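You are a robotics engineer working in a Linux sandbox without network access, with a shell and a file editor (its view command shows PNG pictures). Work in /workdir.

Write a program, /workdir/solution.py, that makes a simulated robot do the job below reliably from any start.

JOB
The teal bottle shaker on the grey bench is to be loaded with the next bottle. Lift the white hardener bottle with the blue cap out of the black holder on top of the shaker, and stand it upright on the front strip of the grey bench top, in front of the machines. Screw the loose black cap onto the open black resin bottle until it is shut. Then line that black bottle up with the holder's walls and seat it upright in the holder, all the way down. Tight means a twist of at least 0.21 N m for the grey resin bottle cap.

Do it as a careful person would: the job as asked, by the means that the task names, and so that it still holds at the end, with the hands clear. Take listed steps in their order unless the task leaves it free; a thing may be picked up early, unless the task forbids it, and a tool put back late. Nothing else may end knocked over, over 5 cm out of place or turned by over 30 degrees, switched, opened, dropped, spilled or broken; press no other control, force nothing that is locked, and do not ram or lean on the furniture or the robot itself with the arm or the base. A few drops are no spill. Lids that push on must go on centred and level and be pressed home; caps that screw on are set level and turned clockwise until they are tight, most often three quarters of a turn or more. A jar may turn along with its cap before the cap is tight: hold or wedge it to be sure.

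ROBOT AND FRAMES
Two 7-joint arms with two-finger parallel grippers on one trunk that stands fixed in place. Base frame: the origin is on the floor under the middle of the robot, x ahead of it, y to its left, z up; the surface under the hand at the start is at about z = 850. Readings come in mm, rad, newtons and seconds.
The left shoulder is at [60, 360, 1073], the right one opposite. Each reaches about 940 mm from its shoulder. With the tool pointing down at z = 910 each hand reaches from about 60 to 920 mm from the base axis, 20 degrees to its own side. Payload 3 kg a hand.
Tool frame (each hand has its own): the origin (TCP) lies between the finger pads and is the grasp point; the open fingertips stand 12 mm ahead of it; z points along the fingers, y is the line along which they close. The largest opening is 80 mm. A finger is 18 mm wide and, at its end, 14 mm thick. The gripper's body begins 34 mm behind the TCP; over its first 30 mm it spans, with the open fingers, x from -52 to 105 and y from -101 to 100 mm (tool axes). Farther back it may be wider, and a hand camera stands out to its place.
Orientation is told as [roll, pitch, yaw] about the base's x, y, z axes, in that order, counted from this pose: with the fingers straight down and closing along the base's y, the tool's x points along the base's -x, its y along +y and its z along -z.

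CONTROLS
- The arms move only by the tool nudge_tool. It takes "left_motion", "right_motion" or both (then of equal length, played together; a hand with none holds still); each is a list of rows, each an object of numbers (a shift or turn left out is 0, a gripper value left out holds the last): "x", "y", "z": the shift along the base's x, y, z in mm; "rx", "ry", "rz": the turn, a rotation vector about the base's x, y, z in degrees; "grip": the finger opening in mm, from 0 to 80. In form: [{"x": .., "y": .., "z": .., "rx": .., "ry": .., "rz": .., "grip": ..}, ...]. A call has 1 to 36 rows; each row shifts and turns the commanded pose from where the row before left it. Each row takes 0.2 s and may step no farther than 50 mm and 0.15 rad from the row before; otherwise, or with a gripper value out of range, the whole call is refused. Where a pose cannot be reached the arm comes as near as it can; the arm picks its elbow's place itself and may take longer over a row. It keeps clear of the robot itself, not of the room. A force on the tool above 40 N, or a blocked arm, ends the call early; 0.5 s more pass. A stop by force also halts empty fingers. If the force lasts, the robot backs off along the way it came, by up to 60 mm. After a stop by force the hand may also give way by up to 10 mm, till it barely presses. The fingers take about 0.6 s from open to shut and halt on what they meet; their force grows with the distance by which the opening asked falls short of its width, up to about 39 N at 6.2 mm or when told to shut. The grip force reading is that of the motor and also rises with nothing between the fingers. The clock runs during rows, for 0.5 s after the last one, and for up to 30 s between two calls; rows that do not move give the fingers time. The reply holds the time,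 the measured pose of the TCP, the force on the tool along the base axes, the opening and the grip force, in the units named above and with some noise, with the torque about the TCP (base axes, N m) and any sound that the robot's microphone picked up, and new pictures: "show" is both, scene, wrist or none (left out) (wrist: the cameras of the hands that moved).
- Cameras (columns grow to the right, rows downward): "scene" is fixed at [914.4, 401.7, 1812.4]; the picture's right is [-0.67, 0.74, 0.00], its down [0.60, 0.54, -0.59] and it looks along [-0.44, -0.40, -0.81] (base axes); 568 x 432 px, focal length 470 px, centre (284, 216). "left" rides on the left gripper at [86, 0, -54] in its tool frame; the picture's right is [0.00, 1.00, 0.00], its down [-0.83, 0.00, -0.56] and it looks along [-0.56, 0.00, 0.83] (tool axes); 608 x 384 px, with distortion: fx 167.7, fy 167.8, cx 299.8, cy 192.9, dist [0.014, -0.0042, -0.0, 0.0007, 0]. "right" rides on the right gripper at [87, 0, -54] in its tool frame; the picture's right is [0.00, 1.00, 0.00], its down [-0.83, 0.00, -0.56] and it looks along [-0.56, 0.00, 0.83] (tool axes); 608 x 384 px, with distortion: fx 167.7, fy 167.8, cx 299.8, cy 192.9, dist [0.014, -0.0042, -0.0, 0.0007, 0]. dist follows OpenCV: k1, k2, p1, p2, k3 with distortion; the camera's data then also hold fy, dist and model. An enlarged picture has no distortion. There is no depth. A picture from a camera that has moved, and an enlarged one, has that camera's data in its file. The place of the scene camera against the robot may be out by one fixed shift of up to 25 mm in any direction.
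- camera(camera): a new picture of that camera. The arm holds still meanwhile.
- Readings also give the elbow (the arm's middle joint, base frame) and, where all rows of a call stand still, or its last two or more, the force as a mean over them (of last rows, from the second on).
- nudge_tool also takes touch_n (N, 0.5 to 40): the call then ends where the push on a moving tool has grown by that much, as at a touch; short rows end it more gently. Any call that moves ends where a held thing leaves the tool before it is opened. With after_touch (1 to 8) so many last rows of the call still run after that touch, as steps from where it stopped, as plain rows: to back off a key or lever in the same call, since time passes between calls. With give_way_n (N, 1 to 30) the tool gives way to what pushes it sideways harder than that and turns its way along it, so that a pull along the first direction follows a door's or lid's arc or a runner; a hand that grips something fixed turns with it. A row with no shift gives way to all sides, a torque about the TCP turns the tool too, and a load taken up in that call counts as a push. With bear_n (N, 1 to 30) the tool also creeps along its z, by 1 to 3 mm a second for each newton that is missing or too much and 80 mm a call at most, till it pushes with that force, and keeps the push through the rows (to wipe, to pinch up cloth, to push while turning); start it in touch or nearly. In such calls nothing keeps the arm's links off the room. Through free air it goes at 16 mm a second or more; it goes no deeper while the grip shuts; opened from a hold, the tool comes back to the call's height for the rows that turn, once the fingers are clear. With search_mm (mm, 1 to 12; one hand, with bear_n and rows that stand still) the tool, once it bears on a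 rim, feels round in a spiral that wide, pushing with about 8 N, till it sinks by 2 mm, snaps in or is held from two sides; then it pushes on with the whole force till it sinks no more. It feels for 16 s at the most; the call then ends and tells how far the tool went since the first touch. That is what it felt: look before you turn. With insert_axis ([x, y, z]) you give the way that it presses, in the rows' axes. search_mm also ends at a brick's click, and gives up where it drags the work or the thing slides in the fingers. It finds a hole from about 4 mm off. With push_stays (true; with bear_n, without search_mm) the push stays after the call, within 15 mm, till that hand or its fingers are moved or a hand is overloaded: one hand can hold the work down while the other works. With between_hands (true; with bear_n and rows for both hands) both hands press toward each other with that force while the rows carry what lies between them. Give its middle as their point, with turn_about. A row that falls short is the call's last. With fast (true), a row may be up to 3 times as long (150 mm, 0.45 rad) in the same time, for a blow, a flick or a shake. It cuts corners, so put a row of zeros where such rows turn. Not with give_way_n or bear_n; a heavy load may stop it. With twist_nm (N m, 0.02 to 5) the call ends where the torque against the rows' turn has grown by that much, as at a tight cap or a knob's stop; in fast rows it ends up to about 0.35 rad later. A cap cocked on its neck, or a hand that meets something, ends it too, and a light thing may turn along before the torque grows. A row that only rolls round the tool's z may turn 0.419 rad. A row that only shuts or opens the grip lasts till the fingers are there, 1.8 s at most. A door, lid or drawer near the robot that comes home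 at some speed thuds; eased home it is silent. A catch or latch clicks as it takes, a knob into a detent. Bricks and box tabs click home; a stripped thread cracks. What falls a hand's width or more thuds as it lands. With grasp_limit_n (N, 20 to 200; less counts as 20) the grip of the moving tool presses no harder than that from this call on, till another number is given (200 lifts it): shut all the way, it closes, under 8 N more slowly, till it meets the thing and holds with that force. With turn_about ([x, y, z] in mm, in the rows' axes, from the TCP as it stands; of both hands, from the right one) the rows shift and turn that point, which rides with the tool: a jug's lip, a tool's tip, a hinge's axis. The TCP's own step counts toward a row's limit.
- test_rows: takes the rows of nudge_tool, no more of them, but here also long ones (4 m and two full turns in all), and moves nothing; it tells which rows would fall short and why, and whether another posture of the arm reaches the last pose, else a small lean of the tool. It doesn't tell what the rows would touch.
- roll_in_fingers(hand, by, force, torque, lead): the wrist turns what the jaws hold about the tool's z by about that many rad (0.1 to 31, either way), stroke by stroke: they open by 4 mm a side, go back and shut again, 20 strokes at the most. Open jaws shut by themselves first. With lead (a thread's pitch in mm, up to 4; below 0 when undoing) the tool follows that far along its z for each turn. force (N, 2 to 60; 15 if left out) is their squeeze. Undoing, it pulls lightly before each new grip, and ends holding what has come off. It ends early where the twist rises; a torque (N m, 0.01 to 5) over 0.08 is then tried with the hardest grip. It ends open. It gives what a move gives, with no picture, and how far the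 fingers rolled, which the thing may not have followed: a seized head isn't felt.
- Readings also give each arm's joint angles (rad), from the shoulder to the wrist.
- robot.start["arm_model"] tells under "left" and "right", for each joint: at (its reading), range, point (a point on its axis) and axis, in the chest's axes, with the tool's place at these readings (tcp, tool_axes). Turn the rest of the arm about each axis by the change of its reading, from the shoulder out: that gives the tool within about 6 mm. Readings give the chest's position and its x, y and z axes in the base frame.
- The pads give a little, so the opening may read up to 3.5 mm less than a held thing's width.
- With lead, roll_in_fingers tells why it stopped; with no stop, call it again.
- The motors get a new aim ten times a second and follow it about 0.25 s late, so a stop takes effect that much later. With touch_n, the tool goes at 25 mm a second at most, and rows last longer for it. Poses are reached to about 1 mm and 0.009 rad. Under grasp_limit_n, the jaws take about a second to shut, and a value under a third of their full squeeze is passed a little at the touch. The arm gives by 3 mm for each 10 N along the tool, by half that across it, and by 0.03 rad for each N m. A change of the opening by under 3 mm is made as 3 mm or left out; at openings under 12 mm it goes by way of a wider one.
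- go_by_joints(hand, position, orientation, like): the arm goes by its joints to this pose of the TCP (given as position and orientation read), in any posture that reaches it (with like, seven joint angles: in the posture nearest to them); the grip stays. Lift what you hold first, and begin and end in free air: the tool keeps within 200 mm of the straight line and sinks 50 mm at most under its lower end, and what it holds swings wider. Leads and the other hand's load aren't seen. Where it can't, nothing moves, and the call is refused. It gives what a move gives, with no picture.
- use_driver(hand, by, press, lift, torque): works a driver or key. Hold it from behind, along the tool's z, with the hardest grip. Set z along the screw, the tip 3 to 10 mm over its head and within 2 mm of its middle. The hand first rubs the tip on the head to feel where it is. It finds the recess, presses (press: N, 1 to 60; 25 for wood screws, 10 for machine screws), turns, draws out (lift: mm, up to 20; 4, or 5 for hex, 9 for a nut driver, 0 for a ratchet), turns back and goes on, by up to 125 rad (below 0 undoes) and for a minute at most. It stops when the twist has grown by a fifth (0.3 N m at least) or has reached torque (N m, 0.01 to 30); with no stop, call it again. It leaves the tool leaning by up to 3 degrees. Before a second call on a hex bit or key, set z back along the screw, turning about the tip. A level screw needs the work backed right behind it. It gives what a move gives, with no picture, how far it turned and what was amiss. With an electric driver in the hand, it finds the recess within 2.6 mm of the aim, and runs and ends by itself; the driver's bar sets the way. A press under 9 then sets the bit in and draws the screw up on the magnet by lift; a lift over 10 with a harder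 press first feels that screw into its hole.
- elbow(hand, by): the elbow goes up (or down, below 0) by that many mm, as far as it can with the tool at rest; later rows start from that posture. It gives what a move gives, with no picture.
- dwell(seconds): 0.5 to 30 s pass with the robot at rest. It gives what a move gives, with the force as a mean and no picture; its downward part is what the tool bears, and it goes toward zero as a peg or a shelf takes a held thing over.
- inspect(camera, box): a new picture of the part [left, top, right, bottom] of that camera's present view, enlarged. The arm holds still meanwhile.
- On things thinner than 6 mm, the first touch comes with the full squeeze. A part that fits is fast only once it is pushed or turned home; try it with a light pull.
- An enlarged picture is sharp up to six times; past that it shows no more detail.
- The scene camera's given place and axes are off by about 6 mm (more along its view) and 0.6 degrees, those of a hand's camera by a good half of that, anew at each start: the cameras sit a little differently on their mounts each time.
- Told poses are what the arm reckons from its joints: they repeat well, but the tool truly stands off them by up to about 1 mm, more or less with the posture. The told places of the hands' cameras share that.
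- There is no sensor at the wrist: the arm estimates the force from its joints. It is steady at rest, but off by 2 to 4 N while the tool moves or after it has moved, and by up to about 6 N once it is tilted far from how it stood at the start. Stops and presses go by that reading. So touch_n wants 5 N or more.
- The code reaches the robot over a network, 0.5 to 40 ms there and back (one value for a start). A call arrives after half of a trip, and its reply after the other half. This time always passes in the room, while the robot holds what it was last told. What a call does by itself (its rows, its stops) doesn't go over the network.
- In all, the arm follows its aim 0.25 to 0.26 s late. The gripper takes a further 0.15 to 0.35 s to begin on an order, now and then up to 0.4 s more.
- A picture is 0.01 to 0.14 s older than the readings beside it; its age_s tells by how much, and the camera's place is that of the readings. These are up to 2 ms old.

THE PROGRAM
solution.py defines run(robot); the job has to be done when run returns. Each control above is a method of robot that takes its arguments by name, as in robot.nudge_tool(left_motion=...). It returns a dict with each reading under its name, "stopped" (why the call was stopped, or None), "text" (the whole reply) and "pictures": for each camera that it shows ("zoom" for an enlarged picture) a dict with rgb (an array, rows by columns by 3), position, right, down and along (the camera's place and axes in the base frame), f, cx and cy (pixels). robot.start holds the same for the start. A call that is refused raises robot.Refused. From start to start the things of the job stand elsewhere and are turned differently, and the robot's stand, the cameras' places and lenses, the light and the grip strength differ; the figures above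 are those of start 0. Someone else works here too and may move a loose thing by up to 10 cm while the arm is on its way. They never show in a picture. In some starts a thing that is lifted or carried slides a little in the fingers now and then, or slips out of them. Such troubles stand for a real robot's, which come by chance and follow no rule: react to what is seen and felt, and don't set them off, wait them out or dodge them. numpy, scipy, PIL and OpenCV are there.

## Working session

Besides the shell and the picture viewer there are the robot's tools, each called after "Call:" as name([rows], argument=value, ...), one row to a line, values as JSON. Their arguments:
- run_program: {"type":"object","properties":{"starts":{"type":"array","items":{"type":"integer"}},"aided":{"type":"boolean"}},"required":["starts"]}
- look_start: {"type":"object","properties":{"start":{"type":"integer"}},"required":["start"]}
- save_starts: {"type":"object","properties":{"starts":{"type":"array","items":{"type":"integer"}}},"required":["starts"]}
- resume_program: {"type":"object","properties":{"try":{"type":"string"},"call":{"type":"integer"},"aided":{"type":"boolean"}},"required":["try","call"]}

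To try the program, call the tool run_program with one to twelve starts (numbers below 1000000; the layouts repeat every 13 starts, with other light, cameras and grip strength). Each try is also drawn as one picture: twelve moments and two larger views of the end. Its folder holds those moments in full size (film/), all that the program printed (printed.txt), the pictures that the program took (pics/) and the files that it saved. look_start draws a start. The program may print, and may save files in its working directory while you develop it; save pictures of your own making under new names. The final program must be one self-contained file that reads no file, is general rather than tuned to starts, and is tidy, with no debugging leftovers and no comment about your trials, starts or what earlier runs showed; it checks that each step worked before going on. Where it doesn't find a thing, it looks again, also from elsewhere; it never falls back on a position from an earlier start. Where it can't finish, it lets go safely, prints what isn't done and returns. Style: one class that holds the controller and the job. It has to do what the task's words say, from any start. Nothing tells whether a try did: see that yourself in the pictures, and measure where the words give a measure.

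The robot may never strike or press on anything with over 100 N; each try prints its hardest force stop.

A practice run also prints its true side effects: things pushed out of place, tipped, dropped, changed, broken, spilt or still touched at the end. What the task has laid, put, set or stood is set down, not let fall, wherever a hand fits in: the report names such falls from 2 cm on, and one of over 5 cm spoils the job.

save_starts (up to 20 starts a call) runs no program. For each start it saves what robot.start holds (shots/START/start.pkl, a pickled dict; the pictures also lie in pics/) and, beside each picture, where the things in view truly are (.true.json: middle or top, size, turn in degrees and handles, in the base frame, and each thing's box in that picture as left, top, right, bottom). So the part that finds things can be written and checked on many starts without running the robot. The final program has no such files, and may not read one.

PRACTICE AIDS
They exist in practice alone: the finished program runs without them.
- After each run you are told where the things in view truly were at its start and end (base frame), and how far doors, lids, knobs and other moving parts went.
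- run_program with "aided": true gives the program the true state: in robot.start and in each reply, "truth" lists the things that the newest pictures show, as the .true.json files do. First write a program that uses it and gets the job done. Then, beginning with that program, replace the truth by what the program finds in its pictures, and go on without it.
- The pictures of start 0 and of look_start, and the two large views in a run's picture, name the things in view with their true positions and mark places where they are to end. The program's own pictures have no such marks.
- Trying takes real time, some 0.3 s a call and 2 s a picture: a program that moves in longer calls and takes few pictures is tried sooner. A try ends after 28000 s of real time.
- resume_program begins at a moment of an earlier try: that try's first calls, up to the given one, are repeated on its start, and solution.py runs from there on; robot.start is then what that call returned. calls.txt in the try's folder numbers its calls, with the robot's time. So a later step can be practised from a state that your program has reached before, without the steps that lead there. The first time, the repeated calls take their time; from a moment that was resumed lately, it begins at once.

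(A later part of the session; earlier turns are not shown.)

```bash
cd /workdir && sed -n 1,420p dev/main.py
```

```text
"""Loads the bottle shaker: hardener out, resin bottle capped, lined up and seated.

Lengths are in mm and places in the base frame. Things are found by fitting their outlines to
enlarged pictures of the right hand's camera, whose mount is measured first. The right hand does
the handling; the left one holds the resin bottle while its cap is screwed on.
"""
import warnings
from contextlib import suppress
from itertools import product
from types import SimpleNamespace

import cv2
import numpy as np
from scipy.ndimage import distance_transform_edt, map_coordinates, median_filter
from scipy.optimize import least_squares
from scipy.spatial.transform import Rotation

UP = np.array([0.0, 0.0, 1.0])
UPRIGHT = np.eye(3)
LYING = Rotation.from_euler("y", 90, degrees=True).as_matrix()
FINGERS_DOWN = np.diag([-1.0, 1.0, -1.0])
SIDE_GRIP = Rotation.from_euler("yz", [-90, -10], degrees=True).as_matrix() @ np.diag([1, -1, -1])
AHEAD = SIDE_GRIP[:, 2]
RIGHT_SHOULDER = np.array([60.0, -360.0])
RIGHT_PARK = np.array([500.0, -310.0, 1230.0])
RIGHT_POSTURE = [0.0, -0.35, 0.1, 2.0, 0.0, 1.5, 0.1]
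LEFT_PARK = np.array([300.0, 560.0, 1230.0])
LEFT_SIDE_POSTURE = [1.6, -0.1, -0.6, 2.45, -2.2, 1.1, -0.65]
HAND_BOXES = np.array([[[-52, -101, -250], [52, 101, -34]],     # the gripper's body, in tool axes
                       [[0, -40, -250], [110, 40, -34]]])       # its camera
HAND_CORNERS = np.array([corner for box in HAND_BOXES for corner in product(*box.T)])
HAND_YAWS = range(-50, 190, 10)
HAND_LENGTH = 210               # from the wrist to the TCP
WRIST_REACH = 700               # from the shoulder, level, at the height of travel
DRAG_SLANTS = [(30, 0), (0, 27), (0, -27), (15, 20), (15, -20)]     # (lean, roll) in degrees
OPEN = 80
ROUND_CAP = 35.5                # the least opening on a cap; the bare neck is narrower
PALM_ROOM = 7                   # the TCP stops short of a bottle's axis, for the palm to clear it

BENCH_Z = 850.0
WORK_AREA = np.array([600.0, -150.0, BENCH_Z])  # the middle of the first search
HOLDER_FLOOR_Z = BENCH_Z + 96
TRAVEL_Z = BENCH_Z + 335        # a bottle that hangs from the hand clears the machines
CAP_TRAVEL_Z = BENCH_Z + 205    # the cap clears the bottles
LOOK_Z = BENCH_Z + 380
HOVER = 83                      # a load's foot over the place that it is lowered onto
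STRIP_MIDDLE = 80               # from the bench's front edge
ROW_FRONT = 66                  # the row of machines begins this far before the shaker's middle
LABEL_HALF_ANGLE = 76           # degrees
TIGHT_NM = 0.4
LEAST_TURN = 3.0                # rad; a cap that is tight sooner is cocked
ATTEMPTS = 8


# ---------------------------------------------------------------- shapes

def solid(name, profile, colour="black", hold=0.0, support=0.35, unseen=(0, 0), square=False,
          body=None):
    """An upright solid from its (height, radius) profile; a square one has half widths.

    hold is the height at which it is gripped, support the share of its outline that a picture
    has to bear out, and unseen the heights between which a label or a wall may hide the outline.
    body is a further, fainter part of it, which only tells which way it lies."""
    z, r = np.array(profile, float).T
    levels = np.union1d(z, np.arange(z[0], z[-1], 1.0))
    return SimpleNamespace(name=name, key_z=z, key_r=r, z=levels, r=np.interp(levels, z, r),
                           radius=body.radius if body else r.max(), colour=colour, hold=hold,
                           support=support, unseen=unseen, square=square, body=body)


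CAP_PROFILE = [(0, 19.9), (17.5, 20), (19, 19.7), (20, 18.4)]
BLUE_CAP_PROFILE = [(126.4, 19.9), (148.5, 20.2), (150.2, 19.8), (151.2, 19)]
BODY_PROFILE = [(0, 33), (1.2, 34.5), (4, 35.9), (110, 35.9), (114, 35.4), (120, 33.1),
                (145.4, 17.3), (145.6, 19.9), (147.6, 19.9), (147.8, 16.9)]
OPEN_PROFILE = BODY_PROFILE + [(167.3, 16.9), (168, 16.2)]
SHUT_PROFILE = BODY_PROFILE + [(151.8, 16.9)] + [(152 + z, r) for z, r in CAP_PROFILE]
BLACK_CAP = solid("the black cap", CAP_PROFILE, hold=16, support=0.7)
HARDENER_BODY = solid("the hardener", [(0, 32), (95, 32), (122, 20)], "white")
HARDENER = solid("the hardener", BLUE_CAP_PROFILE, "blue", 137, support=0.6, body=HARDENER_BODY)
OPEN_BOTTLE = solid("the resin bottle", OPEN_PROFILE, hold=168, unseen=(12, 112))
SHUT_BOTTLE = solid("the resin bottle", SHUT_PROFILE, hold=158, unseen=(12, 112))
SEATED_BOTTLE = solid("the resin bottle", SHUT_PROFILE, hold=158, unseen=(-1, 112))
SHAKER = solid("the shaker", [(z, 93) for z in range(0, 91, 10)], square=True)
HOLDER = solid("the holder", [(-1, 50.5), (2.1, 50.5), (2.2, 47.7), (52.4, 47.7)],
               support=0.6, square=True)


def section(shape, count):
    """Points round a slice of unit radius (or half width)."""
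    angle = np.arange(count) * 2 * np.pi / count
    ring = np.column_stack([np.cos(angle), np.sin(angle)])
    return ring / np.abs(ring).max(axis=1, keepdims=True) if shape.square else ring


def slices(shape, foot, axes):
    """Rings of points round the shape at the heights of its profile."""
    ring = section(shape, 48)
    return np.array([foot + np.column_stack([ring * r, np.full(len(ring), z)]) @ axes.T
                     for z, r in zip(shape.key_z, shape.key_r)])


# ---------------------------------------------------------------- geometry

def level(place, z):
    return np.array([place[0], place[1], z], float)


def apart(one, other):
    """The level distance between two places."""
    return float(np.hypot(one[0] - other[0], one[1] - other[1]))


def bearing(vector):
    return float(np.degrees(np.arctan2(vector[1], vector[0])))


def turned(yaw):
    return Rotation.from_euler("z", yaw, degrees=True).as_matrix()


def tilt(axes):
    return float(np.degrees(np.arccos(np.clip(axes[2, 2], -1, 1))))


def lies(seen):
    return tilt(seen.axes) > 45


def tool(yaw, lean=0.0, roll=0.0):
    """Tool axes with the fingers down, rolled aside, leaning toward the bearing yaw (degrees)."""
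    return Rotation.from_euler("xyz", [roll, -lean, yaw], degrees=True).as_matrix() @ FINGERS_DOWN


def outward(place):
    """The bearing from the right shoulder: the hand reaches farthest leaning that way."""
    return bearing(place[:2] - RIGHT_SHOULDER)


def to_quarter_turn(angle):
    """The least turn (degrees) that brings the angle to a multiple of 90."""
    return 45 - (angle + 45) % 90


def wrist_yaw(rotation):
    """The hand's yaw, counted without a jump over the range of its wrist."""
    return (bearing(rotation[:, 1]) - 10) % 360 - 80


def hand_gap(position, rotation, obstacles):
    """How far the hand's body stays from the obstacles with the TCP at a pose."""
    local = ((obstacles.points - position) @ rotation)[:, None]
    beyond = np.maximum(np.maximum(local - HAND_BOXES[:, 1], HAND_BOXES[:, 0] - local), 0)
    foremost = position[0] + np.max(HAND_CORNERS @ rotation[0])
    return min(np.linalg.norm(beyond, axis=2).min(), obstacles.front_x - foremost)


def clear_stance(positions, slants, obstacles, least_gap, yaws=HAND_YAWS):
    """The (yaw, lean, roll) that keeps the hand clear of the obstacles at some TCP positions.

    slants are the (lean, roll) to choose from, the likeliest first. None if no way is clear."""
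    for slant in slants:
        gaps = {yaw: min(hand_gap(position, tool(yaw, *slant), obstacles) for position in positions)
                for yaw in yaws}
        clear = [yaw for yaw in gaps if gaps[yaw] > least_gap]
        if clear:
            return max(clear, key=lambda yaw: min(gaps[yaw], 35) - abs(yaw - 80) / 30), *slant
    return None


def can_take(position, rotation, obstacles):
    """Whether the hand reaches a pose at a lying bottle, and has room there."""
    return (-55 < wrist_yaw(rotation) < 215
            and apart(position - HAND_LENGTH * rotation[:, 2], RIGHT_SHOULDER) < WRIST_REACH
            and position[2] + np.min(HAND_CORNERS @ rotation[2]) > BENCH_Z + 20
            and hand_gap(position, rotation, obstacles) > 25)


def cap_grip(bottle, obstacles):
    """The tool axes that take a lying bottle by its cap, and those that then hold it upright.

    The hand leans away from the bottle's body, and may be rolled about it. None if none fit."""
    along = bottle.axes[:, 2]
    for lean, roll, side in product((10, 25, 40), (0, -18, 18), (1, -1)):
        rolled = Rotation.from_rotvec(roll * along, degrees=True).as_matrix()
        rotation = rolled @ tool(bearing(side * along), -side * lean)
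        if can_take(bottle.held_at, rotation, obstacles):
            return rotation, tool(100 - 90 * side, side * (90 - lean))
    return None


# ---------------------------------------------------------------- pictures

def make_view(picture, mount):
    """A picture with its camera; mount corrects the camera's place (mm) and axes (rad)."""
    axes = np.column_stack([picture["right"], picture["down"], picture["along"]])
    axes = Rotation.from_matrix(axes).as_matrix()
    return SimpleNamespace(
        picture=picture, rgb=picture["rgb"],
        origin=np.asarray(picture["position"]) + axes @ mount[:3],
        axes=axes @ Rotation.from_rotvec(mount[3:]).as_matrix(),
        focal=np.array([picture["f"], picture.get("fy", picture["f"])]),
        centre=np.array([picture["cx"], picture["cy"]]) - 0.5,
        size=np.array(picture["rgb"].shape[1::-1]), dist=picture.get("dist"))


def project(view, points):
    """Pixels of base-frame points; those out of the lens's field land far outside."""
    local = (np.asarray(points, float) - view.origin) @ view.axes
    depth = np.maximum(local[..., 2], 1e-3)
    x, y = local[..., 0] / depth, local[..., 1] / depth
    if view.dist is not None:
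        k1, k2, p1, p2, k3 = view.dist
        near = x * x + y * y < 6
        r2 = np.where(near, x * x + y * y, 0)
        gain = 1 + r2 * (k1 + r2 * (k2 + r2 * k3))
        x, y = (x * gain + near * (2 * p1 * x * y + p2 * (r2 + 2 * x * x)),
                y * gain + near * (2 * p2 * x * y + p1 * (r2 + 2 * y * y)))
    return np.clip(np.stack([x, y], -1) * view.focal + view.centre, -2e4, 2e4)


def in_picture(view, pixels, margin=0):
    return np.all((pixels >= margin) & (pixels <= view.size - 1 - margin), axis=-1)


def sample(image, pixels):
    """Bilinear values of a one-channel image."""
    return map_coordinates(image.astype(np.float32), [pixels[..., 1], pixels[..., 0]],
                           order=1, mode="nearest")


def likeness(rgb, colour):
    """An image that is high on the colour and low on its surroundings."""
    red, green, blue = np.moveaxis(rgb.astype(np.float32), -1, 0)
    if colour == "blue":
        return 2 * np.clip((blue - (red + green) / 2) / (blue + 20), 0, 1)
    brightness = np.log(np.maximum(np.maximum(red, green), blue) + 12)
    return 4 * brightness if colour == "white" else -brightness


def grid(centre, span, step):
    """Places on a level square round centre, indexed by x and y."""
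    offsets = np.arange(-span, span + step / 2, step)
    x, y = np.meshgrid(offsets, offsets, indexing="ij")
    return centre + np.dstack([x, y, np.zeros_like(x)])


def outline_scores(view, shape, places, margin):
    """For each foot place, how well the picture shows the round, upright shape there (0 to 1)."""
    ring = section(shape, 16)
    drop = view.origin[2] - places[0, 2]
    scale = drop / (drop - shape.key_z)
    offset = places[:, :2] - view.origin[:2]
    # Seen on the plane of its foot, the shape is a row of scaled slices.
    outer = np.argmax(((offset @ ring.T)[..., None] + shape.key_r) * scale, axis=-1)
    rim = (offset[:, None] + ring * shape.key_r[outer][..., None]) * scale[outer][..., None]
    rim = np.concatenate([rim, (rim + np.roll(rim, 1, axis=1)) / 2], axis=1)
    normal = np.concatenate([ring, (ring + np.roll(ring, 1, axis=0)) / 2])
    image = likeness(view.rgb, shape.colour)

    def values(flat):
        heights = np.full(flat.shape[:2], places[0, 2])
        pixels = project(view, np.dstack([flat + view.origin[:2], heights]))
        return sample(image, pixels), in_picture(view, pixels)

    inside, _ = values(rim - margin * normal)
    outside, seen = values(rim + margin * normal)
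    core, _ = values((offset[:, None] + 10 * ring[::2]) * drop / (drop - np.quantile(shape.z, 0.8)))
    edge = np.clip((inside - outside) / 0.6, 0, 1) * seen
    filled = np.clip((core - np.median(outside, axis=1, keepdims=True)) / 0.6, 0, 1)
    return edge.mean(axis=1) * (0.5 + 0.5 * filled.mean(axis=1))


def likely_places(view, shape, near, span):
    """Up to three foot places for the shape, level with near and within span of it, best first."""
    places = grid(near, span, 4.0).reshape(-1, 3)
    scores = outline_scores(view, shape, places, 5.0)
    found = []
    for _ in range(3):
        place = places[np.argmax(scores)]
        close = grid(place, 6, 1.0).reshape(-1, 3)
        fine = outline_scores(view, shape, close, 3.0)
        found.append((fine.max(), close[np.argmax(fine)]))
        scores = np.where(np.linalg.norm(places - place, axis=1) < 30, 0, scores)
    return [place for score, place in sorted(found, key=lambda pair: -pair[0]) if score > 0.3]


def flank_scores(view, shape, image, feet, along):
    """For each foot place, how well the image shows the flanks of the lying shape (0 to 1)."""
    z = shape.z[(shape.z < shape.unseen[0]) | (shape.z > shape.unseen[1])][3::4]
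    spine = feet[:, None] + z[:, None] * along
    side = np.cross(along, feet - view.origin)[:, None]
    side /= np.linalg.norm(side, axis=2, keepdims=True)
    radii = np.interp(z, shape.z, shape.r)[:, None]
    inside, outside = (np.hstack([sample(image, project(view, spine + sign * reach * side))
                                  for sign in (1, -1)]) for reach in (radii - 5, radii + 5))
    return np.clip((inside - outside) / 0.6, 0, 1).mean(axis=1)


def lying_poses(view, shape, near):
    """Up to three poses in which the shape may lie on the bench round near, best first."""
    parts = [(part, likeness(view.rgb, part.colour)) for part in (shape, shape.body) if part]
    places = grid(level(near, BENCH_Z + shape.radius), 320, 4.0).reshape(-1, 3)
    pixels = project(view, places)
    shade = sample(likeness(view.rgb, shape.colour), pixels)
    places = places[in_picture(view, pixels) & (shade > np.median(shade) + 0.5)]
    turns = [turned(yaw) @ LYING for yaw in range(0, 360, 5)]
    scores = np.mean([[flank_scores(view, part, image, places - shape.hold * axes[:, 2], axes[:, 2])
                       for axes in turns] for part, image in parts], axis=0)
    found = []
    while len(found) < 3 and scores.max(initial=0) > 0.3:
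        turn, index = np.unravel_index(np.argmax(scores), scores.shape)
        found.append((places[index] - shape.hold * turns[turn][:, 2], turns[turn]))
        scores[:, np.linalg.norm(places - places[index], axis=1) < 40] = 0
    return found


def ray_gaps(view, shape, foot, axes, pixels):
    """By how many mm the rays through pixels of an enlarged picture miss each slice."""
    rays = np.column_stack([(pixels - view.centre) / view.focal, np.ones(len(pixels))])
    rays = rays @ view.axes.T @ axes
    eye = (view.origin - foot) @ axes
    length = (shape.z - eye[2]) / rays[:, 2:]
    x, y = eye[0] + length * rays[:, :1], eye[1] + length * rays[:, 1:2]
    return (np.maximum(np.abs(x), np.abs(y)) if shape.square else np.hypot(x, y)) - shape.r


def outline(view, shape, foot, axes):
    """Evenly spread pixels on the outline that the shape would have."""
    mask = np.zeros(view.size[::-1], np.uint8)
    rings = np.round(project(view, slices(shape, foot, axes))).astype(np.int32)
    for lower, upper in zip(rings, rings[1:]):
        cv2.fillConvexPoly(mask, cv2.convexHull(np.vstack([lower, upper])), 1)
    contours, _ = cv2.findContours(mask, cv2.RETR_EXTERNAL, cv2.CHAIN_APPROX_NONE)
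    pixels = np.vstack([contour[:, 0] for contour in contours] + [np.zeros((0, 2))])
    pixels = pixels[::max(1, len(pixels) // 200)]
    heights = shape.z[np.argmin(ray_gaps(view, shape, foot, axes, pixels), axis=1)]
    return pixels[(heights <= shape.unseen[0]) | (heights >= shape.unseen[1])]


def find_edges(view, shape, foot, axes, reach):
    """The picture's edges within reach (mm) of the shape's outline."""
    pixels = outline(view, shape, foot, axes)
    total = max(len(pixels), 1)
    pixels = pixels[in_picture(view, pixels, 3)]
    slope = np.column_stack([ray_gaps(view, shape, foot, axes, pixels + step).min(axis=1)
                             - ray_gaps(view, shape, foot, axes, pixels - step).min(axis=1)
                             for step in np.eye(2) / 2])
    steepness = np.maximum(np.linalg.norm(slope, axis=1), 1e-3)
    normal = slope / steepness[:, None]
    pixel_size = np.linalg.norm(foot + UP * shape.z.mean() - view.origin) / view.focal[0]
    half = int(max(reach / pixel_size, 4)) + 3
    along = np.arange(-half, half + 1)
    lines = pixels[:, None] + along[:, None] * normal[:, None]
    smooth = cv2.GaussianBlur(view.rgb.astype(np.float32), (0, 0), 1.0)
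    values = sample(likeness(smooth, shape.colour), lines)
    step = (values[:, :-4] - values[:, 4:]) * in_picture(view, lines[:, 2:-2], 2)
    peak = np.argmax(step * np.exp(-0.5 * (along[2:-2] / half) ** 2), axis=1)
    clear = step[np.arange(len(pixels)), peak] > 0.2
    # The edge itself lies at the centre of the fall in the plain, not the logarithmic, picture.
    plain = -smooth.mean(axis=2) if shape.colour == "black" else smooth[..., 2] - smooth[..., 0]
    fall = np.maximum(-np.gradient(sample(plain, lines), axis=1), 0) ** 2
    fall *= np.abs(along - along[peak + 2][:, None]) <= 3
    shift = fall @ along / np.maximum(fall.sum(axis=1), 1e-6)
    return SimpleNamespace(pixels=(pixels + shift[:, None] * normal)[clear], total=total,
                           weight=(pixel_size / steepness)[clear])


def misfit(view, shape, foot, axes, edges):
    """How far (mm, across the line of sight) each edge lies outside the shape's outline."""
    return ray_gaps(view, shape, foot, axes, edges.pixels).min(axis=1) * edges.weight


def soften(error):
    """Residuals whose squares follow Cauchy's loss, so that stray edges count for little."""
    return np.sign(error) * np.sqrt(np.log1p(error ** 2)) / 3


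def fit(view, shape, foot, axes, slack, reach):
    """The pose of the shape that fits an enlarged picture.

    slack is how far (mm, rad) the given pose may be off, along and about its own axes."""
    slack = np.array(slack, float)
    pivot = UP * shape.hold

    def pose(change):
        new_axes = axes @ Rotation.from_rotvec(change[3:] * slack[3:]).as_matrix()
        return foot + axes @ (pivot + change[:3] * slack[:3]) - new_axes @ pivot, new_axes

    def residuals(change, edges, scale):
        return np.r_[soften(misfit(view, shape, *pose(change), edges) / scale), change]

    change = np.zeros(6)
    for span in (reach, reach / 2, 1.5, 1.0):
        edges = find_edges(view, shape, *pose(change), span)
        change = least_squares(residuals, change, args=(edges, span / 4), max_nfev=25).x
    foot, axes = pose(change)
    support = np.sum(np.abs(misfit(view, shape, foot, axes, edges)) < 0.7) / edges.total
    return SimpleNamespace(shape=shape, foot=foot, axes=axes, held_at=foot + axes @ pivot,
                           view=view, edges=edges, support=support)


def calibrate(things):
    """The camera mount under which the sightings of each thing on the bench agree.

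    things holds a list of fits for each thing. Also gives the worst sighting's misfit (mm)."""
    spread = np.array([3, 3, 4, 0.005, 0.005, 0.005])

    def errors(unknown):
        return [misfit(make_view(seen.view.picture, unknown[:6] * spread), seen.shape,
                       level(place, BENCH_Z), UPRIGHT, seen.edges)
                for place, sightings in zip(unknown[6:].reshape(-1, 2), things)
                for seen in sightings]

    def residuals(unknown, scale):
        return np.r_[soften(np.concatenate(errors(unknown)) / scale), unknown[:6]]

    places = [np.median([seen.foot[:2] for seen in sightings], axis=0) for sightings in things]
    unknown = np.r_[np.zeros(6), np.ravel(places)]
    for scale in (2.0, 0.5):
        unknown = least_squares(residuals, unknown, args=(scale,), max_nfev=25).x
```

```bash
cd /workdir && sed -n 420,800p dev/main.py
```

```text
        unknown = least_squares(residuals, unknown, args=(scale,), max_nfev=25).x
    return unknown[:6] * spread, max(np.median(np.abs(error)) for error in errors(unknown))


def upside_down(cap):
    """Whether the black cap, seen from above, shows a dark hollow within a lighter rim."""
    ring = np.column_stack([section(cap.shape, 32), np.zeros(32)])
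    top = cap.foot + cap.shape.z[-1] * cap.axes[:, 2]
    inner, rim = (np.median(sample(cap.view.rgb.mean(axis=2), project(cap.view, top + r * ring)))
                  for r in (14, 18.5))
    return inner < 0.55 * rim


def label_bearing(bottle):
    """The bearing of the resin bottle's label, from an end of its pink band; None if none shows."""
    angles = bearing(bottle.view.origin - bottle.foot) + np.arange(-62, 63)
    ring = bottle.shape.radius * np.array([turned(angle)[:, 0] for angle in angles])
    band = bottle.foot + ring + np.arange(72, 86, 2)[:, None, None] * bottle.axes[:, 2]
    pixels = project(bottle.view, band)
    red, green = (sample(bottle.view.rgb[..., channel], pixels).mean(axis=0) for channel in (0, 1))
    window = np.r_[np.ones(6), 0, -np.ones(6)] / 6
    rise = np.convolve(np.log(red + 10), window, "valid")
    pinker = np.convolve((red - green) / (red + 10), window, "valid")
    strength = np.abs(rise) * (pinker * np.sign(rise) > 0.08)
    end = np.argmax(strength)
    if strength[end] < 0.5 or end in (0, len(strength) - 1):
        return None
    return angles[end + 6] + np.sign(rise[end]) * LABEL_HALF_ANGLE


def free_spot(view, near, avoid):
    """A free place on the bench's front strip, away from the places to avoid; None if none shows.

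    near lies on the bench, in the part that is searched. Bare bench shows no edges."""
    step = 2.0
    places = grid(near, 200, step)
    pixels = project(view, places)
    grey = sample(np.log(cv2.GaussianBlur(view.rgb, (0, 0), 0.8).mean(axis=2) + 15), pixels)
    slope_x, slope_y = np.gradient(cv2.GaussianBlur(grey, (0, 0), 1.0))
    seen = in_picture(view, pixels, 4)
    lengthwise = np.median(slope_x * seen, axis=1)
    sharp = np.abs(lengthwise - median_filter(lengthwise, 31)) > 0.018
    fronts = places[sharp & (places[:, 0, 0] < near[0]), 0, 0] - 1.5 * step
    if not len(fronts):
        return None
    room = step * distance_transform_edt(np.pad(seen & (np.hypot(slope_x, slope_y) < 0.04), 1))
    good = (room[1:-1, 1:-1] > 65) & (np.abs(places[..., 0] - fronts.max() - STRIP_MIDDLE) < 3)
    for place in avoid:
        good &= np.linalg.norm(places[..., :2] - place[:2], axis=-1) > 200
    return min(places[good], key=lambda place: apart(place, RIGHT_SHOULDER), default=None)


# ---------------------------------------------------------------- the robot

class ShakerLoader:
    """The controller and the job. A step that goes wrong raises RuntimeError and is tried anew."""

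    def __init__(self, robot):
        self.robot = robot
        self.now = dict(robot.start)
        self.mount = np.zeros(6)
        # Each loose thing has its present shape and the place where its foot last stood.
        self.cap = SimpleNamespace(shape=BLACK_CAP, place=None)
        self.bottle = SimpleNamespace(shape=OPEN_BOTTLE, place=None)
        self.hardener = SimpleNamespace(shape=HARDENER, place=None)
        self.holder = None          # the middle of its floor
        self.walls = None           # the bearing of its walls
        self.spot = None            # the hardener's place, in the middle of the front strip
        self.unloaded = False       # whether the hardener has been set down there
        self.load = None            # the thing in the right hand
        self.taken_with = None      # the tool axes with which it can be put back
        self.vain_reaches = []      # (place, yaw) at which something blocked the hand at the cap
        self.cap_turn = 0.0         # rad, since the cap was set on
        self.left_grasp = None      # the left hand's aim at the bottle, while it is out there
        self.left_parked = None     # its joint angles when parked

    # ---- moving

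    def call(self, control, **arguments):
        reply = getattr(self.robot, control)(**arguments)
        self.now.update(reply)
        if self.load is not None and not self.holding():
            lost, self.load = self.load, None
            lost.place = self.ground(self.position())
            raise RuntimeError(f"{lost.shape.name} slipped out of the fingers")
        return reply

    def rows(self, hand, rows, **options):
        """Plays rows and tells why they were stopped, if they were."""
        return self.call("nudge_tool", **{f"{hand}_motion": rows}, **options)["stopped"]

    def position(self, hand="right"):
        return np.array(self.now[f"{hand}_position"], float)

    def rotation(self, hand="right"):
        angles = self.now[f"{hand}_orientation"]
        return Rotation.from_euler("xyz", angles).as_matrix() @ FINGERS_DOWN

    def ground(self, place):
        """The place on the holder's floor or on the bench that lies under a place."""
        over_holder = self.holder is not None and apart(place, self.holder) < 40
        return level(place, HOLDER_FLOOR_Z if over_holder else BENCH_Z)

    def apron(self):
        """The bare place on the bench in front of the shaker."""
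        return np.array([self.spot[0] + 50, self.holder[1], BENCH_Z])

    def obstacles(self, *standing):
        """What the hand has to keep clear of: points on things, and the machines' front."""
        solids = [(SHAKER, level(self.holder, BENCH_Z)), (HOLDER, self.holder)]
        solids += [(thing.shape, thing.place) for thing in standing]
        points = np.vstack([slices(shape, foot, UPRIGHT) for shape, foot in solids])
        return SimpleNamespace(points=points.reshape(-1, 3), front_x=self.holder[0] - ROW_FRONT)

    def holding(self):
        return 30 < self.now["right_grip_width"] < 46

    def grip(self, opening, hand="right"):
        self.rows(hand, [{"grip": opening}, {}, {}])
        return self.now[f"{hand}_grip_width"]

    def move(self, position, rotation=None, step=35, hand="right", **options):
        """A straight move in rows of at most step mm, checked for arrival."""
        rotation = self.rotation(hand) if rotation is None else rotation
        for _ in range(3):
            shift = position - self.position(hand)
            turn = Rotation.from_matrix(rotation @ self.rotation(hand).T).as_rotvec()
            count = int(max(np.linalg.norm(shift) / step, np.linalg.norm(turn) / 0.12)) + 1
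            values = np.r_[shift, np.degrees(turn)] / count
            row = dict(zip(("x", "y", "z", "rx", "ry", "rz"), values.tolist()))
            stopped = self.rows(hand, [row] * min(count, 35) + [{}], **options)
            if stopped:
                raise RuntimeError(f"the {hand} hand was stopped: {stopped}")
            left_over = Rotation.from_matrix(rotation @ self.rotation(hand).T).magnitude()
            if np.linalg.norm(position - self.position(hand)) < 2.5 and left_over < 0.025:
                return
        raise RuntimeError(f"the {hand} hand did not get to {np.round(position)}")

    def travel_z(self):
        return CAP_TRAVEL_Z if self.load is self.cap else TRAVEL_Z

    def rise(self):
        if self.position()[2] < self.travel_z() - 5:
            self.move(level(self.position(), self.travel_z()), step=25)

    def travel(self, position, rotation):
        """Takes the right hand over the top of everything to a pose."""
        turn = Rotation.from_matrix(rotation @ self.rotation().T).magnitude()
        if apart(position, self.position()) > 25 or turn > 0.2:
            self.rise()
            if abs(wrist_yaw(rotation) - wrist_yaw(self.rotation())) > 155:
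                self.move(level(WORK_AREA, self.travel_z()), tool(90))  # the way the wrist allows
            if position[2] < self.travel_z() - 5:
                self.move(level(position, self.travel_z()), rotation, step=30)
        self.move(position, rotation, step=25)

    def carry_low(self, place, rotation):
        """Takes the load straight to just above a place on the bench; the way has to be bare."""
        self.move(place + (self.load.shape.hold + HOVER) * UP, rotation, step=30)

    def descend(self, position, rotation):
        """Takes the empty right hand down among the things, so gently that a touch stops it."""
        self.travel(level(position, TRAVEL_Z), rotation)
        self.move(position, rotation, step=10, touch_n=12)

    def swing(self, hand, position, rotation, posture):
        """Takes a hand to a pose by the arm's joints, into the posture nearest to the given one."""
        with warnings.catch_warnings():
            warnings.simplefilter("ignore")     # a level tool has no unique roll and yaw
            angles = Rotation.from_matrix(rotation @ FINGERS_DOWN.T).as_euler("xyz")
        for _ in range(ATTEMPTS):
            with suppress(self.robot.Refused):  # a refused swing moves nothing: ask again
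                self.call("go_by_joints", hand=hand, position=position.tolist(),
                          orientation=angles.tolist(), like=posture)
            if np.linalg.norm(position - self.position(hand)) < 10:
                return
        raise RuntimeError(f"the {hand} arm did not swing to {np.round(position)}")

    def lower_to_touch(self, depth, hand="right"):
        """Lowers a hand gently by up to depth; tells whether it met something."""
        count = min(int(depth / 2.5), 36)
        return bool(self.rows(hand, [{"z": -depth / count}] * count, touch_n=6))

    # ---- seeing

    def look(self):
        return make_view(self.call("camera", camera="right")["pictures"]["right"], self.mount)

    def look_from(self, place, yaw):
        """Points the camera at a place from above, along the bearing yaw."""
        offset = (place - 60 * turned(yaw)[:, 0])[:2] - RIGHT_SHOULDER
        offset *= min(1, 650 / np.linalg.norm(offset))
        self.travel(level(RIGHT_SHOULDER + offset, LOOK_Z), tool(yaw, 20))

    def enlarge(self, view, shape, foot, axes=UPRIGHT):
        """An enlarged view of where the shape is expected; None if that is out of sight."""
        pixels = project(view, slices(shape, foot, axes)).reshape(-1, 2)
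        pixels = pixels[in_picture(view, pixels)]
        if len(pixels) < 48:
            return None
        middle = (pixels.min(axis=0) + pixels.max(axis=0)) / 2
        half = np.maximum(np.ptp(pixels, axis=0) * 0.55 + 12, view.size / 12)
        box = np.r_[np.maximum(middle - half, 0), np.minimum(middle + half, view.size)]
        reply = self.call("inspect", camera="right", box=[int(edge) for edge in box])
        return make_view(reply["pictures"]["zoom"], self.mount)

    def locate(self, shape, near, span=0, lying=False):
        """The shape standing upright within span of near (0: right there); None if not seen.

        With lying, it may also lie on the bench round there."""
        view = self.look()
        for place in likely_places(view, shape, near, span) if span else [near]:
            zoom = self.enlarge(view, shape, place)
            seen = zoom and fit(zoom, shape, place, UPRIGHT, (15, 15, 1.5, 0.02, 0.02, 0), 6)
            if (seen and seen.support > shape.support and tilt(seen.axes) < 6
                    and abs(seen.foot[2] - near[2]) < 8):
                return seen
        for foot, axes in lying_poses(view, shape, near) if lying else []:
            zoom = self.enlarge(view, shape, foot, axes)
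            seen = zoom and fit(zoom, shape, foot, axes, (0.3, 10, 10, 0.15, 0.005, 0), 8)
            if seen and seen.support > 0.6:
                return seen
        return None

    def find(self, thing, span=130, lying=False):
        """Renews a thing's place: looks from here, then from other sides and farther afield."""
        seen = self.locate(thing.shape, thing.place, span, lying)
        for yaw in (outward(thing.place), 100, -40):
            if seen is None:
                self.look_from(thing.place, yaw)
                seen = self.locate(thing.shape, thing.place, max(span, 260), lying)
        if seen is None:
            raise RuntimeError(f"{thing.shape.name} is not to be found")
        thing.place = level(seen.held_at, BENCH_Z if lies(seen) else thing.place[2])
        return seen

    def find_bottle(self, thing):
        """Finds a bottle that may have fallen. The next search is at its other possible level."""
        self.look_from(thing.place, outward(thing.place))
        try:
            return self.find(thing, lying=True)
        except RuntimeError:
            thing.place = self.holder if thing.place[2] == BENCH_Z else level(thing.place, BENCH_Z)
            raise

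    def stands(self, thing):
        """The thing as seen, if it stands at its place; else None."""
        seen = self.locate(thing.shape, thing.place)
        return seen if seen and apart(seen.held_at, thing.place) < 8 else None

    def confirm(self, thing):
        seen = self.stands(thing)
        if seen is None:
            raise RuntimeError(f"{thing.shape.name} does not stand where it is expected")
        return seen

    def in_hand(self):
        """The tool axes that hold the load upright, and the offset from the TCP to its foot.

        A load that seems to have slid by less than the fit's doubt sits as it was taken."""
        shape, rotation = self.load.shape, self.rotation()
        doubt = 5 if self.load is self.cap else 1.5     # the black cap blends with the fingers
        swings, lean_slack = (0,), (0, 0, 0)            # a cap is too short to show a lean
        if self.load is self.bottle:
            swings, lean_slack = (0, -6, 6, -12, 12), (0.02, 0.06, 0)
        as_taken = -shape.hold * UP
        zoom = self.enlarge(self.look(), shape, self.position() + as_taken)
        fits = []
        for swing, slide in product(swings, range(0, 31, 6)):
            angles = [swing, bearing(rotation[:, 1]) - 90]
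            axes = Rotation.from_euler("yz", angles, degrees=True).as_matrix()
            foot = self.position() - (shape.hold + slide) * axes[:, 2]
            fits.append(fit(zoom, shape, foot, axes, (5, 0.5, 5, *lean_slack), 14))
            if fits[-1].support > 0.6:
                break
        seen = max(fits, key=lambda seen: seen.support)
        offset = seen.foot - self.position()
        if seen.support < 0.42 or np.linalg.norm(offset - as_taken) < doubt:
            return rotation, as_taken
        upright = Rotation.align_vectors([UP], [seen.axes[:, 2]])[0].as_matrix()
        return upright @ rotation, upright @ offset

    # ---- handling

    def take(self, thing, rotation):
        """Shuts the hand on a thing's cap and lifts it off; with rotation it stands upright."""
        self.grip(0)
        if not self.holding():
            raise RuntimeError(f"the fingers missed {thing.shape.name}")
        self.load, self.taken_with = thing, rotation
        self.move(self.position() + 20 * UP, step=8)

    def pick(self, thing, rotation):
        """Takes a standing thing by its cap."""
        grasp = thing.place + thing.shape.hold * UP
        self.descend(grasp - 45 * rotation[:, 2], rotation)
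        self.confirm(thing)
        self.move(grasp, rotation, step=8, touch_n=10)
        self.take(thing, rotation)

    def lower_onto(self, place, rotation):
        """Lowers the load upright until it rests; tells whether it rests at the place."""
        # How the load sits in the fingers does not show against the black holder.
        below = level(self.apron(), place[2]) if place[2] == HOLDER_FLOOR_Z else place
        self.travel(below + (self.load.shape.hold + HOVER) * UP, rotation)
        rotation, offset = self.in_hand()
        self.travel(place - offset + HOVER * UP, rotation)
        return self.lower_to_touch(100) and -6 < (self.position() + offset - place)[2] < 14

    def put_down(self, place, rotation):
        if not any(self.lower_onto(place, rotation) for _ in range(2)):
            raise RuntimeError(f"{self.load.shape.name} does not come to rest at its place")
        self.load.place = place
        self.let_go()

    def release(self):
        self.load = None
        self.grip(OPEN)

    def let_go(self):
        self.release()
        self.move(self.position() - 45 * self.rotation()[:, 2], step=12)

    def drag(self, seen, strokes, obstacles):
        """Presses the shut fingertips on a thing's top, and draws them along by a level shift.

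        Of the strokes (top, shift), the first that has room and keeps it on the bench is made.
        Tells whether there was one."""
        middle = seen.foot + seen.shape.z[-1] / 2 * seen.axes[:, 2]
        for top, shift in strokes:
            stance = clear_stance([top + 10 * UP, top + shift + 10 * UP], DRAG_SLANTS, obstacles, 5)
            if stance and (middle + shift)[0] > self.spot[0] - 45:
                break
        else:
            return False
        self.descend(top + 35 * UP, tool(*stance))
        self.grip(0)
        if self.lower_to_touch(30):
            stroke = [{"x": shift[0] / 12, "y": shift[1] / 12}] * 12
            self.rows("right", [{"z": -3}] + stroke + [{}])
        self.move(self.position() + 30 * UP, step=8)
        self.release()
        return True

    def draw_cap_out(self, cap, obstacles):
        """Drags the cap toward the open. One that stands on its edge is thereby tipped over."""
        if lies(cap):
            top = cap.foot + cap.shape.z.mean() * cap.axes[:, 2] + cap.shape.radius * UP
            ways = [cap.axes[:, 2], -cap.axes[:, 2]]
        else:
            top = cap.foot + cap.shape.z[-1] * UP
            ways = [turned(angle)[:, 0] for angle in range(0, 360, 30)]
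        ways.sort(key=lambda way: -np.linalg.norm(obstacles.points - top - 45 * way, axis=1).min())
        if not self.drag(cap, [(top, 45 * way) for way in ways], obstacles):
            self.stand_bottle_aside()

    def stand_bottle_aside(self):
        """Moves the open bottle, just over the bench, to where it leaves most room at the cap."""
        places = [self.apron() + [-75, shift, 0] for shift in (-50, 150)]
        place = max(places, key=lambda place: apart(place, self.cap.place))
        if apart(place, self.bottle.place) < 15:
            raise RuntimeError("there is no room for the hand at the cap")
        self.pick(self.bottle, tool(90))
        self.move(place + (OPEN_BOTTLE.hold + 20) * UP, step=12)
        if not self.lower_to_touch(35):
            raise RuntimeError("the resin bottle does not come to rest on the bench")
        self.bottle.place = place
        self.let_go()

    def draw_bottle_out(self, bottle, obstacles):
        """Rolls or slides a lying bottle away from the machines."""
        _, across, along = bottle.axes.T
        back = min((across, -across, along, -along), key=lambda way: way[0])
        ridge = bottle.foot + bottle.shape.radius * UP
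        tops = [ridge + height * along - lead * back for lead in (8, 0) for height in (65, 92, 25)]
        if not self.drag(bottle, [(top, 55 * back) for top in tops], obstacles):
            raise RuntimeError(f"there is no room for the hand at {bottle.shape.name}")

    def pick_hardener(self):
        """Takes the standing or lying hardener; gives the tool axes with which to set it down."""
        for _ in range(ATTEMPTS):
```

```bash
cd /workdir && sed -n 800,1130p dev/main.py
```

```text
        for _ in range(ATTEMPTS):
            hardener = self.find_bottle(self.hardener)
            if not lies(hardener):
                self.pick(self.hardener, tool(outward(self.hardener.place), 40))
                return tool(outward(self.spot), 40)
            self.find(self.bottle)
            grip = cap_grip(hardener, self.obstacles(self.bottle))
            if grip is not None:
                rotation, upright = grip
                self.grip(54)       # narrow fingers pass by what stands near
                self.descend(hardener.held_at, rotation)
                self.take(self.hardener, upright)
                return upright
            self.draw_bottle_out(hardener, self.obstacles(self.bottle))
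        raise RuntimeError("the hand does not get at the lying hardener")

    def raise_bottle(self, bottle):
        """Takes the lying resin bottle a step toward standing on the strip in front of the shaker.

        Too near the machines, it is drawn toward the robot. Taken with the camera on the side of
        its foot, it is laid down again the other way round. Else it is stood up."""
        along = bottle.axes[:, 2]
        position = bottle.foot + 72 * along + PALM_ROOM * UP
        self.bottle.place = level(position, BENCH_Z)
        grips = [(tool(bearing(way)), lean) for way, lean in ((-along, -90), (along, 0))]
        grips = [grip for grip in grips if can_take(position, grip[0], self.obstacles())]
        if not grips:
            self.draw_bottle_out(bottle, self.obstacles())
            return
        taken_with, lean = grips[0]
        self.descend(position, taken_with)
        if not 64 < self.grip(0) < 76:
            raise RuntimeError("the fingers missed the lying resin bottle")
        aside = np.array([self.spot[0], self.holder[1], position[2] + 62])
        try:
            self.move(position + 62 * UP, taken_with, step=10)
            for rotation in (taken_with, tool(80), tool(135), tool(135, lean)):
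                self.move(aside, rotation, step=15)
        finally:
            if self.now["right_grip_width"] > 64:
                self.lower_to_touch(75)
            self.bottle.place = level(self.position(), BENCH_Z)
            self.let_go()
            self.travel(level(self.position(), TRAVEL_Z), tool(135))

    def stand_by(self):
        """Takes the right hand out of the left one's way, with the resin bottle in its view."""
        self.travel(level(self.bottle.place + [0, -150, 0], self.travel_z()), tool(135, 15))

    def take_from_side(self, height):
        """Shuts the left hand round the resin bottle's axis at a height; gives its opening."""
        for _ in range(ATTEMPTS):
            self.stand_by()
            self.find(self.bottle)
            self.stand_by()
            self.left_grasp = self.bottle.place + height * UP - PALM_ROOM * AHEAD
            self.swing("left", self.left_gate(), SIDE_GRIP, LEFT_SIDE_POSTURE)
            for offset in (60 * UP - 100 * AHEAD, -65 * AHEAD, 0):
                if not self.stands(self.bottle):
                    break
                self.move(self.left_grasp + offset, SIDE_GRIP, 8, "left", touch_n=10)
            else:
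                return self.grip(0, "left")
            self.withdraw_left()
        raise RuntimeError("the resin bottle does not stay in its place")

    def left_gate(self):
        """The place from which the left arm swings clear of what stands on the bench."""
        return level(self.left_grasp + [-100, 60, 0], BENCH_Z + 260)

    def roll_left(self, degrees):
        turn = dict(zip(("rx", "ry", "rz"), (AHEAD * degrees / 15).tolist()))
        self.rows("left", [turn] * 15 + [{}])

    def withdraw_left(self):
        """Backs the left hand off the bottle, and lifts it before it swings over the bench."""
        self.grip(OPEN, "left")
        if apart(self.position("left"), self.left_grasp) < 95:
            behind = level(self.left_grasp - 70 * AHEAD, self.position("left")[2])
            self.move(behind, None, 12, "left")
            self.move(self.left_grasp - 100 * AHEAD + 60 * UP, None, 20, "left")
        if apart(self.position("left"), self.left_grasp) < 150:
            self.move(self.left_gate(), None, 25, "left")
        self.swing("left", LEFT_PARK, FINGERS_DOWN, self.left_parked)
        self.left_grasp = None

    def clear_hands(self):
        """Takes both hands clear, and puts back what the right one holds."""
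        if self.load is None and self.now["right_grip_width"] < OPEN - 3:
            self.release()
            self.call("dwell", seconds=1.5)
        self.rise()
        if self.left_grasp is not None:
            self.stand_by()
            self.withdraw_left()
        if self.load is not None:
            self.lower_onto(self.load.place, self.taken_with)
            self.let_go()
            self.rise()
        if abs(self.now["right_joint angles"][2]) > 1:      # a level grip leaves the arm twisted
            with suppress(RuntimeError):
                self.swing("right", RIGHT_PARK, FINGERS_DOWN, RIGHT_POSTURE)

    # ---- the job

    def survey(self):
        """Finds the things of the job, and measures the camera's mount on the bottle and cap."""
        self.move(LEFT_PARK, hand="left")
        self.left_parked = list(self.now["left_joint angles"])
        self.bottle.place = WORK_AREA
        self.find(self.bottle, 320)
        self.cap.place = self.bottle.place
        self.find(self.cap, 280)
        middle = level((self.bottle.place + self.cap.place) / 2, BENCH_Z + 280)
        caps, bottles = [], []
        for yaw, lean in ((150, 0), (75, 0), (0, 0), (10, 25)):
            self.travel(middle - 2 * lean * turned(yaw)[:, 0], tool(yaw, lean))
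            caps.append(self.locate(BLACK_CAP, self.cap.place, 20))
            bottles.append(self.locate(OPEN_BOTTLE, self.bottle.place, 20))
        things = [[seen for seen in sightings if seen] for sightings in (caps, bottles)]
        if min(map(len, things)) < 2 or sum(map(len, things)) < 5:
            raise RuntimeError("too few sightings to measure the camera's mount")
        mount, worst = calibrate(things)
        if worst > 1.0:
            raise RuntimeError("the sightings of the cap and the bottle do not agree")
        self.mount = mount
        self.hardener.place = level(self.bottle.place + [200, 0, 0], HOLDER_FLOOR_Z)
        self.look_from(self.bottle.place + [100, 0, 0], outward(self.hardener.place))
        self.find(self.hardener, 260)
        self.holder = self.hardener.place
        self.spot = self.choose_spot()

    def choose_spot(self):
        """A free place on the front strip, to the left of the resin bottle."""
        for along, yaw in ((300, 45), (300, 70), (420, 50)):
            near = self.bottle.place + [0, along, 0]
            self.look_from(near, yaw)
            spot = free_spot(self.look(), near, [self.bottle.place, self.cap.place])
            if spot is not None:
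                return spot
        raise RuntimeError("no free place shows on the front strip")

    def unload_hardener(self):
        if self.unloaded:
            seen = self.find_bottle(self.hardener)
            self.unloaded = not lies(seen) and abs(seen.foot[0] - self.spot[0]) < 20
            if self.unloaded:
                return
        rotation = self.pick_hardener()
        # Once past the resin bottle it sinks, behind the strip and the small things on it.
        behind = self.spot + [80, -40, 0]
        self.travel(np.array([behind[0], self.bottle.place[1] + 120, TRAVEL_Z]), rotation)
        for place in (behind, self.spot):
            self.carry_low(place, rotation)
        self.put_down(self.spot, rotation)
        self.unloaded = True
        self.confirm(self.hardener)

    def pick_cap(self):
        """Takes the loose cap clear of the bottle and shaker; tells whether it is right side up."""
        for _ in range(ATTEMPTS):
            self.look_from(self.cap.place, 60)
            cap = self.find(self.cap, lying=True)
            self.travel(level(self.cap.place, BENCH_Z + 280), tool(90))
            self.find(self.bottle)
            obstacles = self.obstacles(self.bottle)
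            blocked = [yaw for place, yaw in self.vain_reaches if apart(place, self.cap.place) < 10]
            yaws = [yaw for yaw in HAND_YAWS if all(abs(yaw - other) > 35 for other in blocked)]
            stance = clear_stance([cap.held_at], [(0, 0)], obstacles, 10, yaws)
            if stance and not lies(cap):
                break
            self.draw_cap_out(cap, obstacles)
        else:
            raise RuntimeError("the cap does not come out into the open")
        place = self.cap.place
        try:
            self.pick(self.cap, tool(*stance))
        except RuntimeError:
            if self.now["stopped"] and self.now["right_grip_width"] > OPEN - 3:
                self.vain_reaches.append((place, stance[0]))
            raise
        return not upside_down(cap)

    def set_cap_on_neck(self):
        """Slides the cap in the right hand onto the neck of the held bottle and leaves it there."""
        def sunk():
            return 6 < at_mouth[2] - self.position()[2] < 22

        self.travel(level(self.bottle.place, BENCH_Z + 235), tool(90))
        zoom = self.enlarge(self.look(), OPEN_BOTTLE, self.bottle.place)
        bottle = fit(zoom, OPEN_BOTTLE, self.bottle.place, UPRIGHT, (5, 5, 0, 0.01, 0.01, 0), 4)
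        if bottle.support < OPEN_BOTTLE.support:
            raise RuntimeError("the bottle's neck is not to be seen")
        rotation, offset = self.in_hand()
        at_mouth = bottle.held_at - offset
        for height in (20, 8):
            self.move(at_mouth + height * UP, rotation, 10)
        self.lower_to_touch(32)
        for width in (3, 6):
            if not sunk():
                self.rows("right", [{}, {}], bear_n=8, search_mm=width, insert_axis=[0, 0, -1])
        if not sunk():
            raise RuntimeError("the cap did not slide onto the neck")
        self.bottle.place = level((bottle.held_at + self.position() + offset) / 2, BENCH_Z)
        self.bottle.shape, self.cap_turn = SHUT_BOTTLE, 0.0
        self.release()

    def turn_cap_over(self):
        """The left hand takes the upturned cap off the bottle's mouth and lays it back rolled."""
        opening = self.take_from_side(OPEN_BOTTLE.hold + 10)
        self.cap.place = self.bottle.place      # where to look for it, should it fall
        if opening < ROUND_CAP:
            raise RuntimeError("the left hand missed the cap")
        self.move(self.left_grasp + 25 * UP, SIDE_GRIP, 8, "left")
        self.move(self.left_grasp + 30 * UP - 15 * AHEAD, SIDE_GRIP, 8, "left")
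        self.roll_left(180)
        for height in (20, 8):
            self.move(self.left_grasp + height * UP, SIDE_GRIP @ turned(180), 10, "left")
        if not self.lower_to_touch(32, "left") or self.now["left_grip_width"] < ROUND_CAP:
            raise RuntimeError("the left hand did not get the cap onto the neck")
        self.bottle.shape, self.cap_turn = SHUT_BOTTLE, 0.0
        self.withdraw_left()

    def screw_cap(self):
        """Turns the cap on the held bottle clockwise, and proves its twist at the wrist."""
        self.travel(self.bottle.place + (OPEN_BOTTLE.hold + 1) * UP, tool(90))
        if self.grip(0) < ROUND_CAP:
            self.bottle.shape, self.cap.place = OPEN_BOTTLE, self.bottle.place
            raise RuntimeError("there is no cap on the neck")
        for _ in range(2):
            reply = self.call("roll_in_fingers", hand="right", by=9, force=20, torque=0.35, lead=3)
            self.cap_turn += reply["fingers rolled"]
            if reply["stopped"]:
                break
        if self.cap_turn < LEAST_TURN:
            self.call("roll_in_fingers", hand="right", by=-7, force=20, torque=1, lead=-3)
            self.cap_turn = 0.0
            if self.holding():
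                self.lower_to_touch(20)
            raise RuntimeError("the cap was cocked on the neck")
        if self.grip(0) < ROUND_CAP:
            raise RuntimeError("the cap is not between the fingers")
        stopped = self.rows("right", [{"rz": -1.5}] * 24, twist_nm=TIGHT_NM)
        self.release()
        if "torque" not in (stopped or ""):
            raise RuntimeError("the cap did not get tight")

    def shut_bottle(self):
        cap_on_bench = self.bottle.shape is OPEN_BOTTLE and self.cap.place[2] == BENCH_Z
        if cap_on_bench and not self.pick_cap():
            self.put_down(self.bottle.place + OPEN_BOTTLE.hold * UP, tool(90))
        if self.bottle.shape is OPEN_BOTTLE and self.load is None:
            self.turn_cap_over()
        if not 64 < self.take_from_side(60) < 76:
            raise RuntimeError("the left hand missed the resin bottle")
        if self.load is not None:
            self.set_cap_on_neck()
        self.screw_cap()

    def measure_holder(self):
        yaw = outward(self.holder)
        for back, lean in ((50, 20), (90, 35)):
            eye = level(self.holder - back * turned(yaw)[:, 0], HOLDER_FLOOR_Z + 210)
            self.travel(eye, tool(yaw, lean))
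            zoom = self.enlarge(self.look(), HOLDER, self.holder)
            seen = fit(zoom, HOLDER, self.holder, UPRIGHT, (15, 15, 1, 0, 0, 0.1), 14)
            if seen.support > HOLDER.support:
                self.holder, self.walls = level(seen.foot, HOLDER_FLOOR_Z), bearing(seen.axes[:, 0])
                return
        raise RuntimeError("the empty holder is not to be seen")

    def turn_to_walls(self):
        """The least turn (degrees) that brings the resin bottle's label square to a wall."""
        for yaw in (20, 110, -50):
            eye = level(self.bottle.place - 70 * turned(yaw)[:, 0], BENCH_Z + 225)
            self.travel(eye, tool(yaw, 10))
            label = label_bearing(self.confirm(self.bottle))
            if label is not None:
                return to_quarter_turn(label - self.walls)
        raise RuntimeError("the resin bottle's label is not to be seen")

    def seat_bottle(self):
        if self.walls is None:
            self.measure_holder()
        for _ in range(ATTEMPTS):
            on_bench = self.bottle.place[2] == BENCH_Z
            self.bottle.shape = SHUT_BOTTLE if on_bench else SEATED_BOTTLE
            bottle = self.find_bottle(self.bottle)
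            if not lies(bottle):
                break
            self.raise_bottle(bottle)
        else:
            raise RuntimeError("the hand does not get at the lying resin bottle")
        # A bottle that is in the holder already came there lined up, and is only seated anew.
        yaw = outward(self.holder)
        self.pick(self.bottle, tool(yaw - (self.turn_to_walls() if on_bench else 0), 35))
        if on_bench and apart(self.bottle.place, self.apron()) < 135:
            self.carry_low(self.apron(), tool(yaw, 35))
        self.put_down(self.holder, tool(yaw, 35))
        self.bottle.shape = SEATED_BOTTLE
        seen = self.confirm(self.bottle)
        if tilt(seen.axes) > 4 or abs(seen.foot[2] - HOLDER_FLOOR_Z) > 4:
            raise RuntimeError("the resin bottle is not upright on the holder's floor")

    def attempt(self, name, step):
        """Tries a step with clear hands until it works; tells whether it did."""
        for _ in range(ATTEMPTS):
            try:
                self.clear_hands()
                step()
                return True
            except (RuntimeError, self.robot.Refused) as trouble:
                print(f"Could not {name}: {trouble}")
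        return False

    def run(self):
        steps = [("find the things of the job", self.survey),
                 ("stand the hardener on the front strip", self.unload_hardener),
                 ("screw the cap onto the resin bottle", self.shut_bottle),
                 ("seat the resin bottle in the holder", self.seat_bottle),
                 ("see that the hardener still stands on the strip", self.unload_hardener)]
        while steps and self.attempt(*steps[0]):
            steps.pop(0)
        undone = [name for name, _ in steps]
        if not self.attempt("take the hands clear", self.rise):
            undone.append("take the hands clear")
        print("Not done: " + "; ".join(undone) if undone else "The shaker is loaded.")


def run(robot):
    ShakerLoader(robot).run()
```

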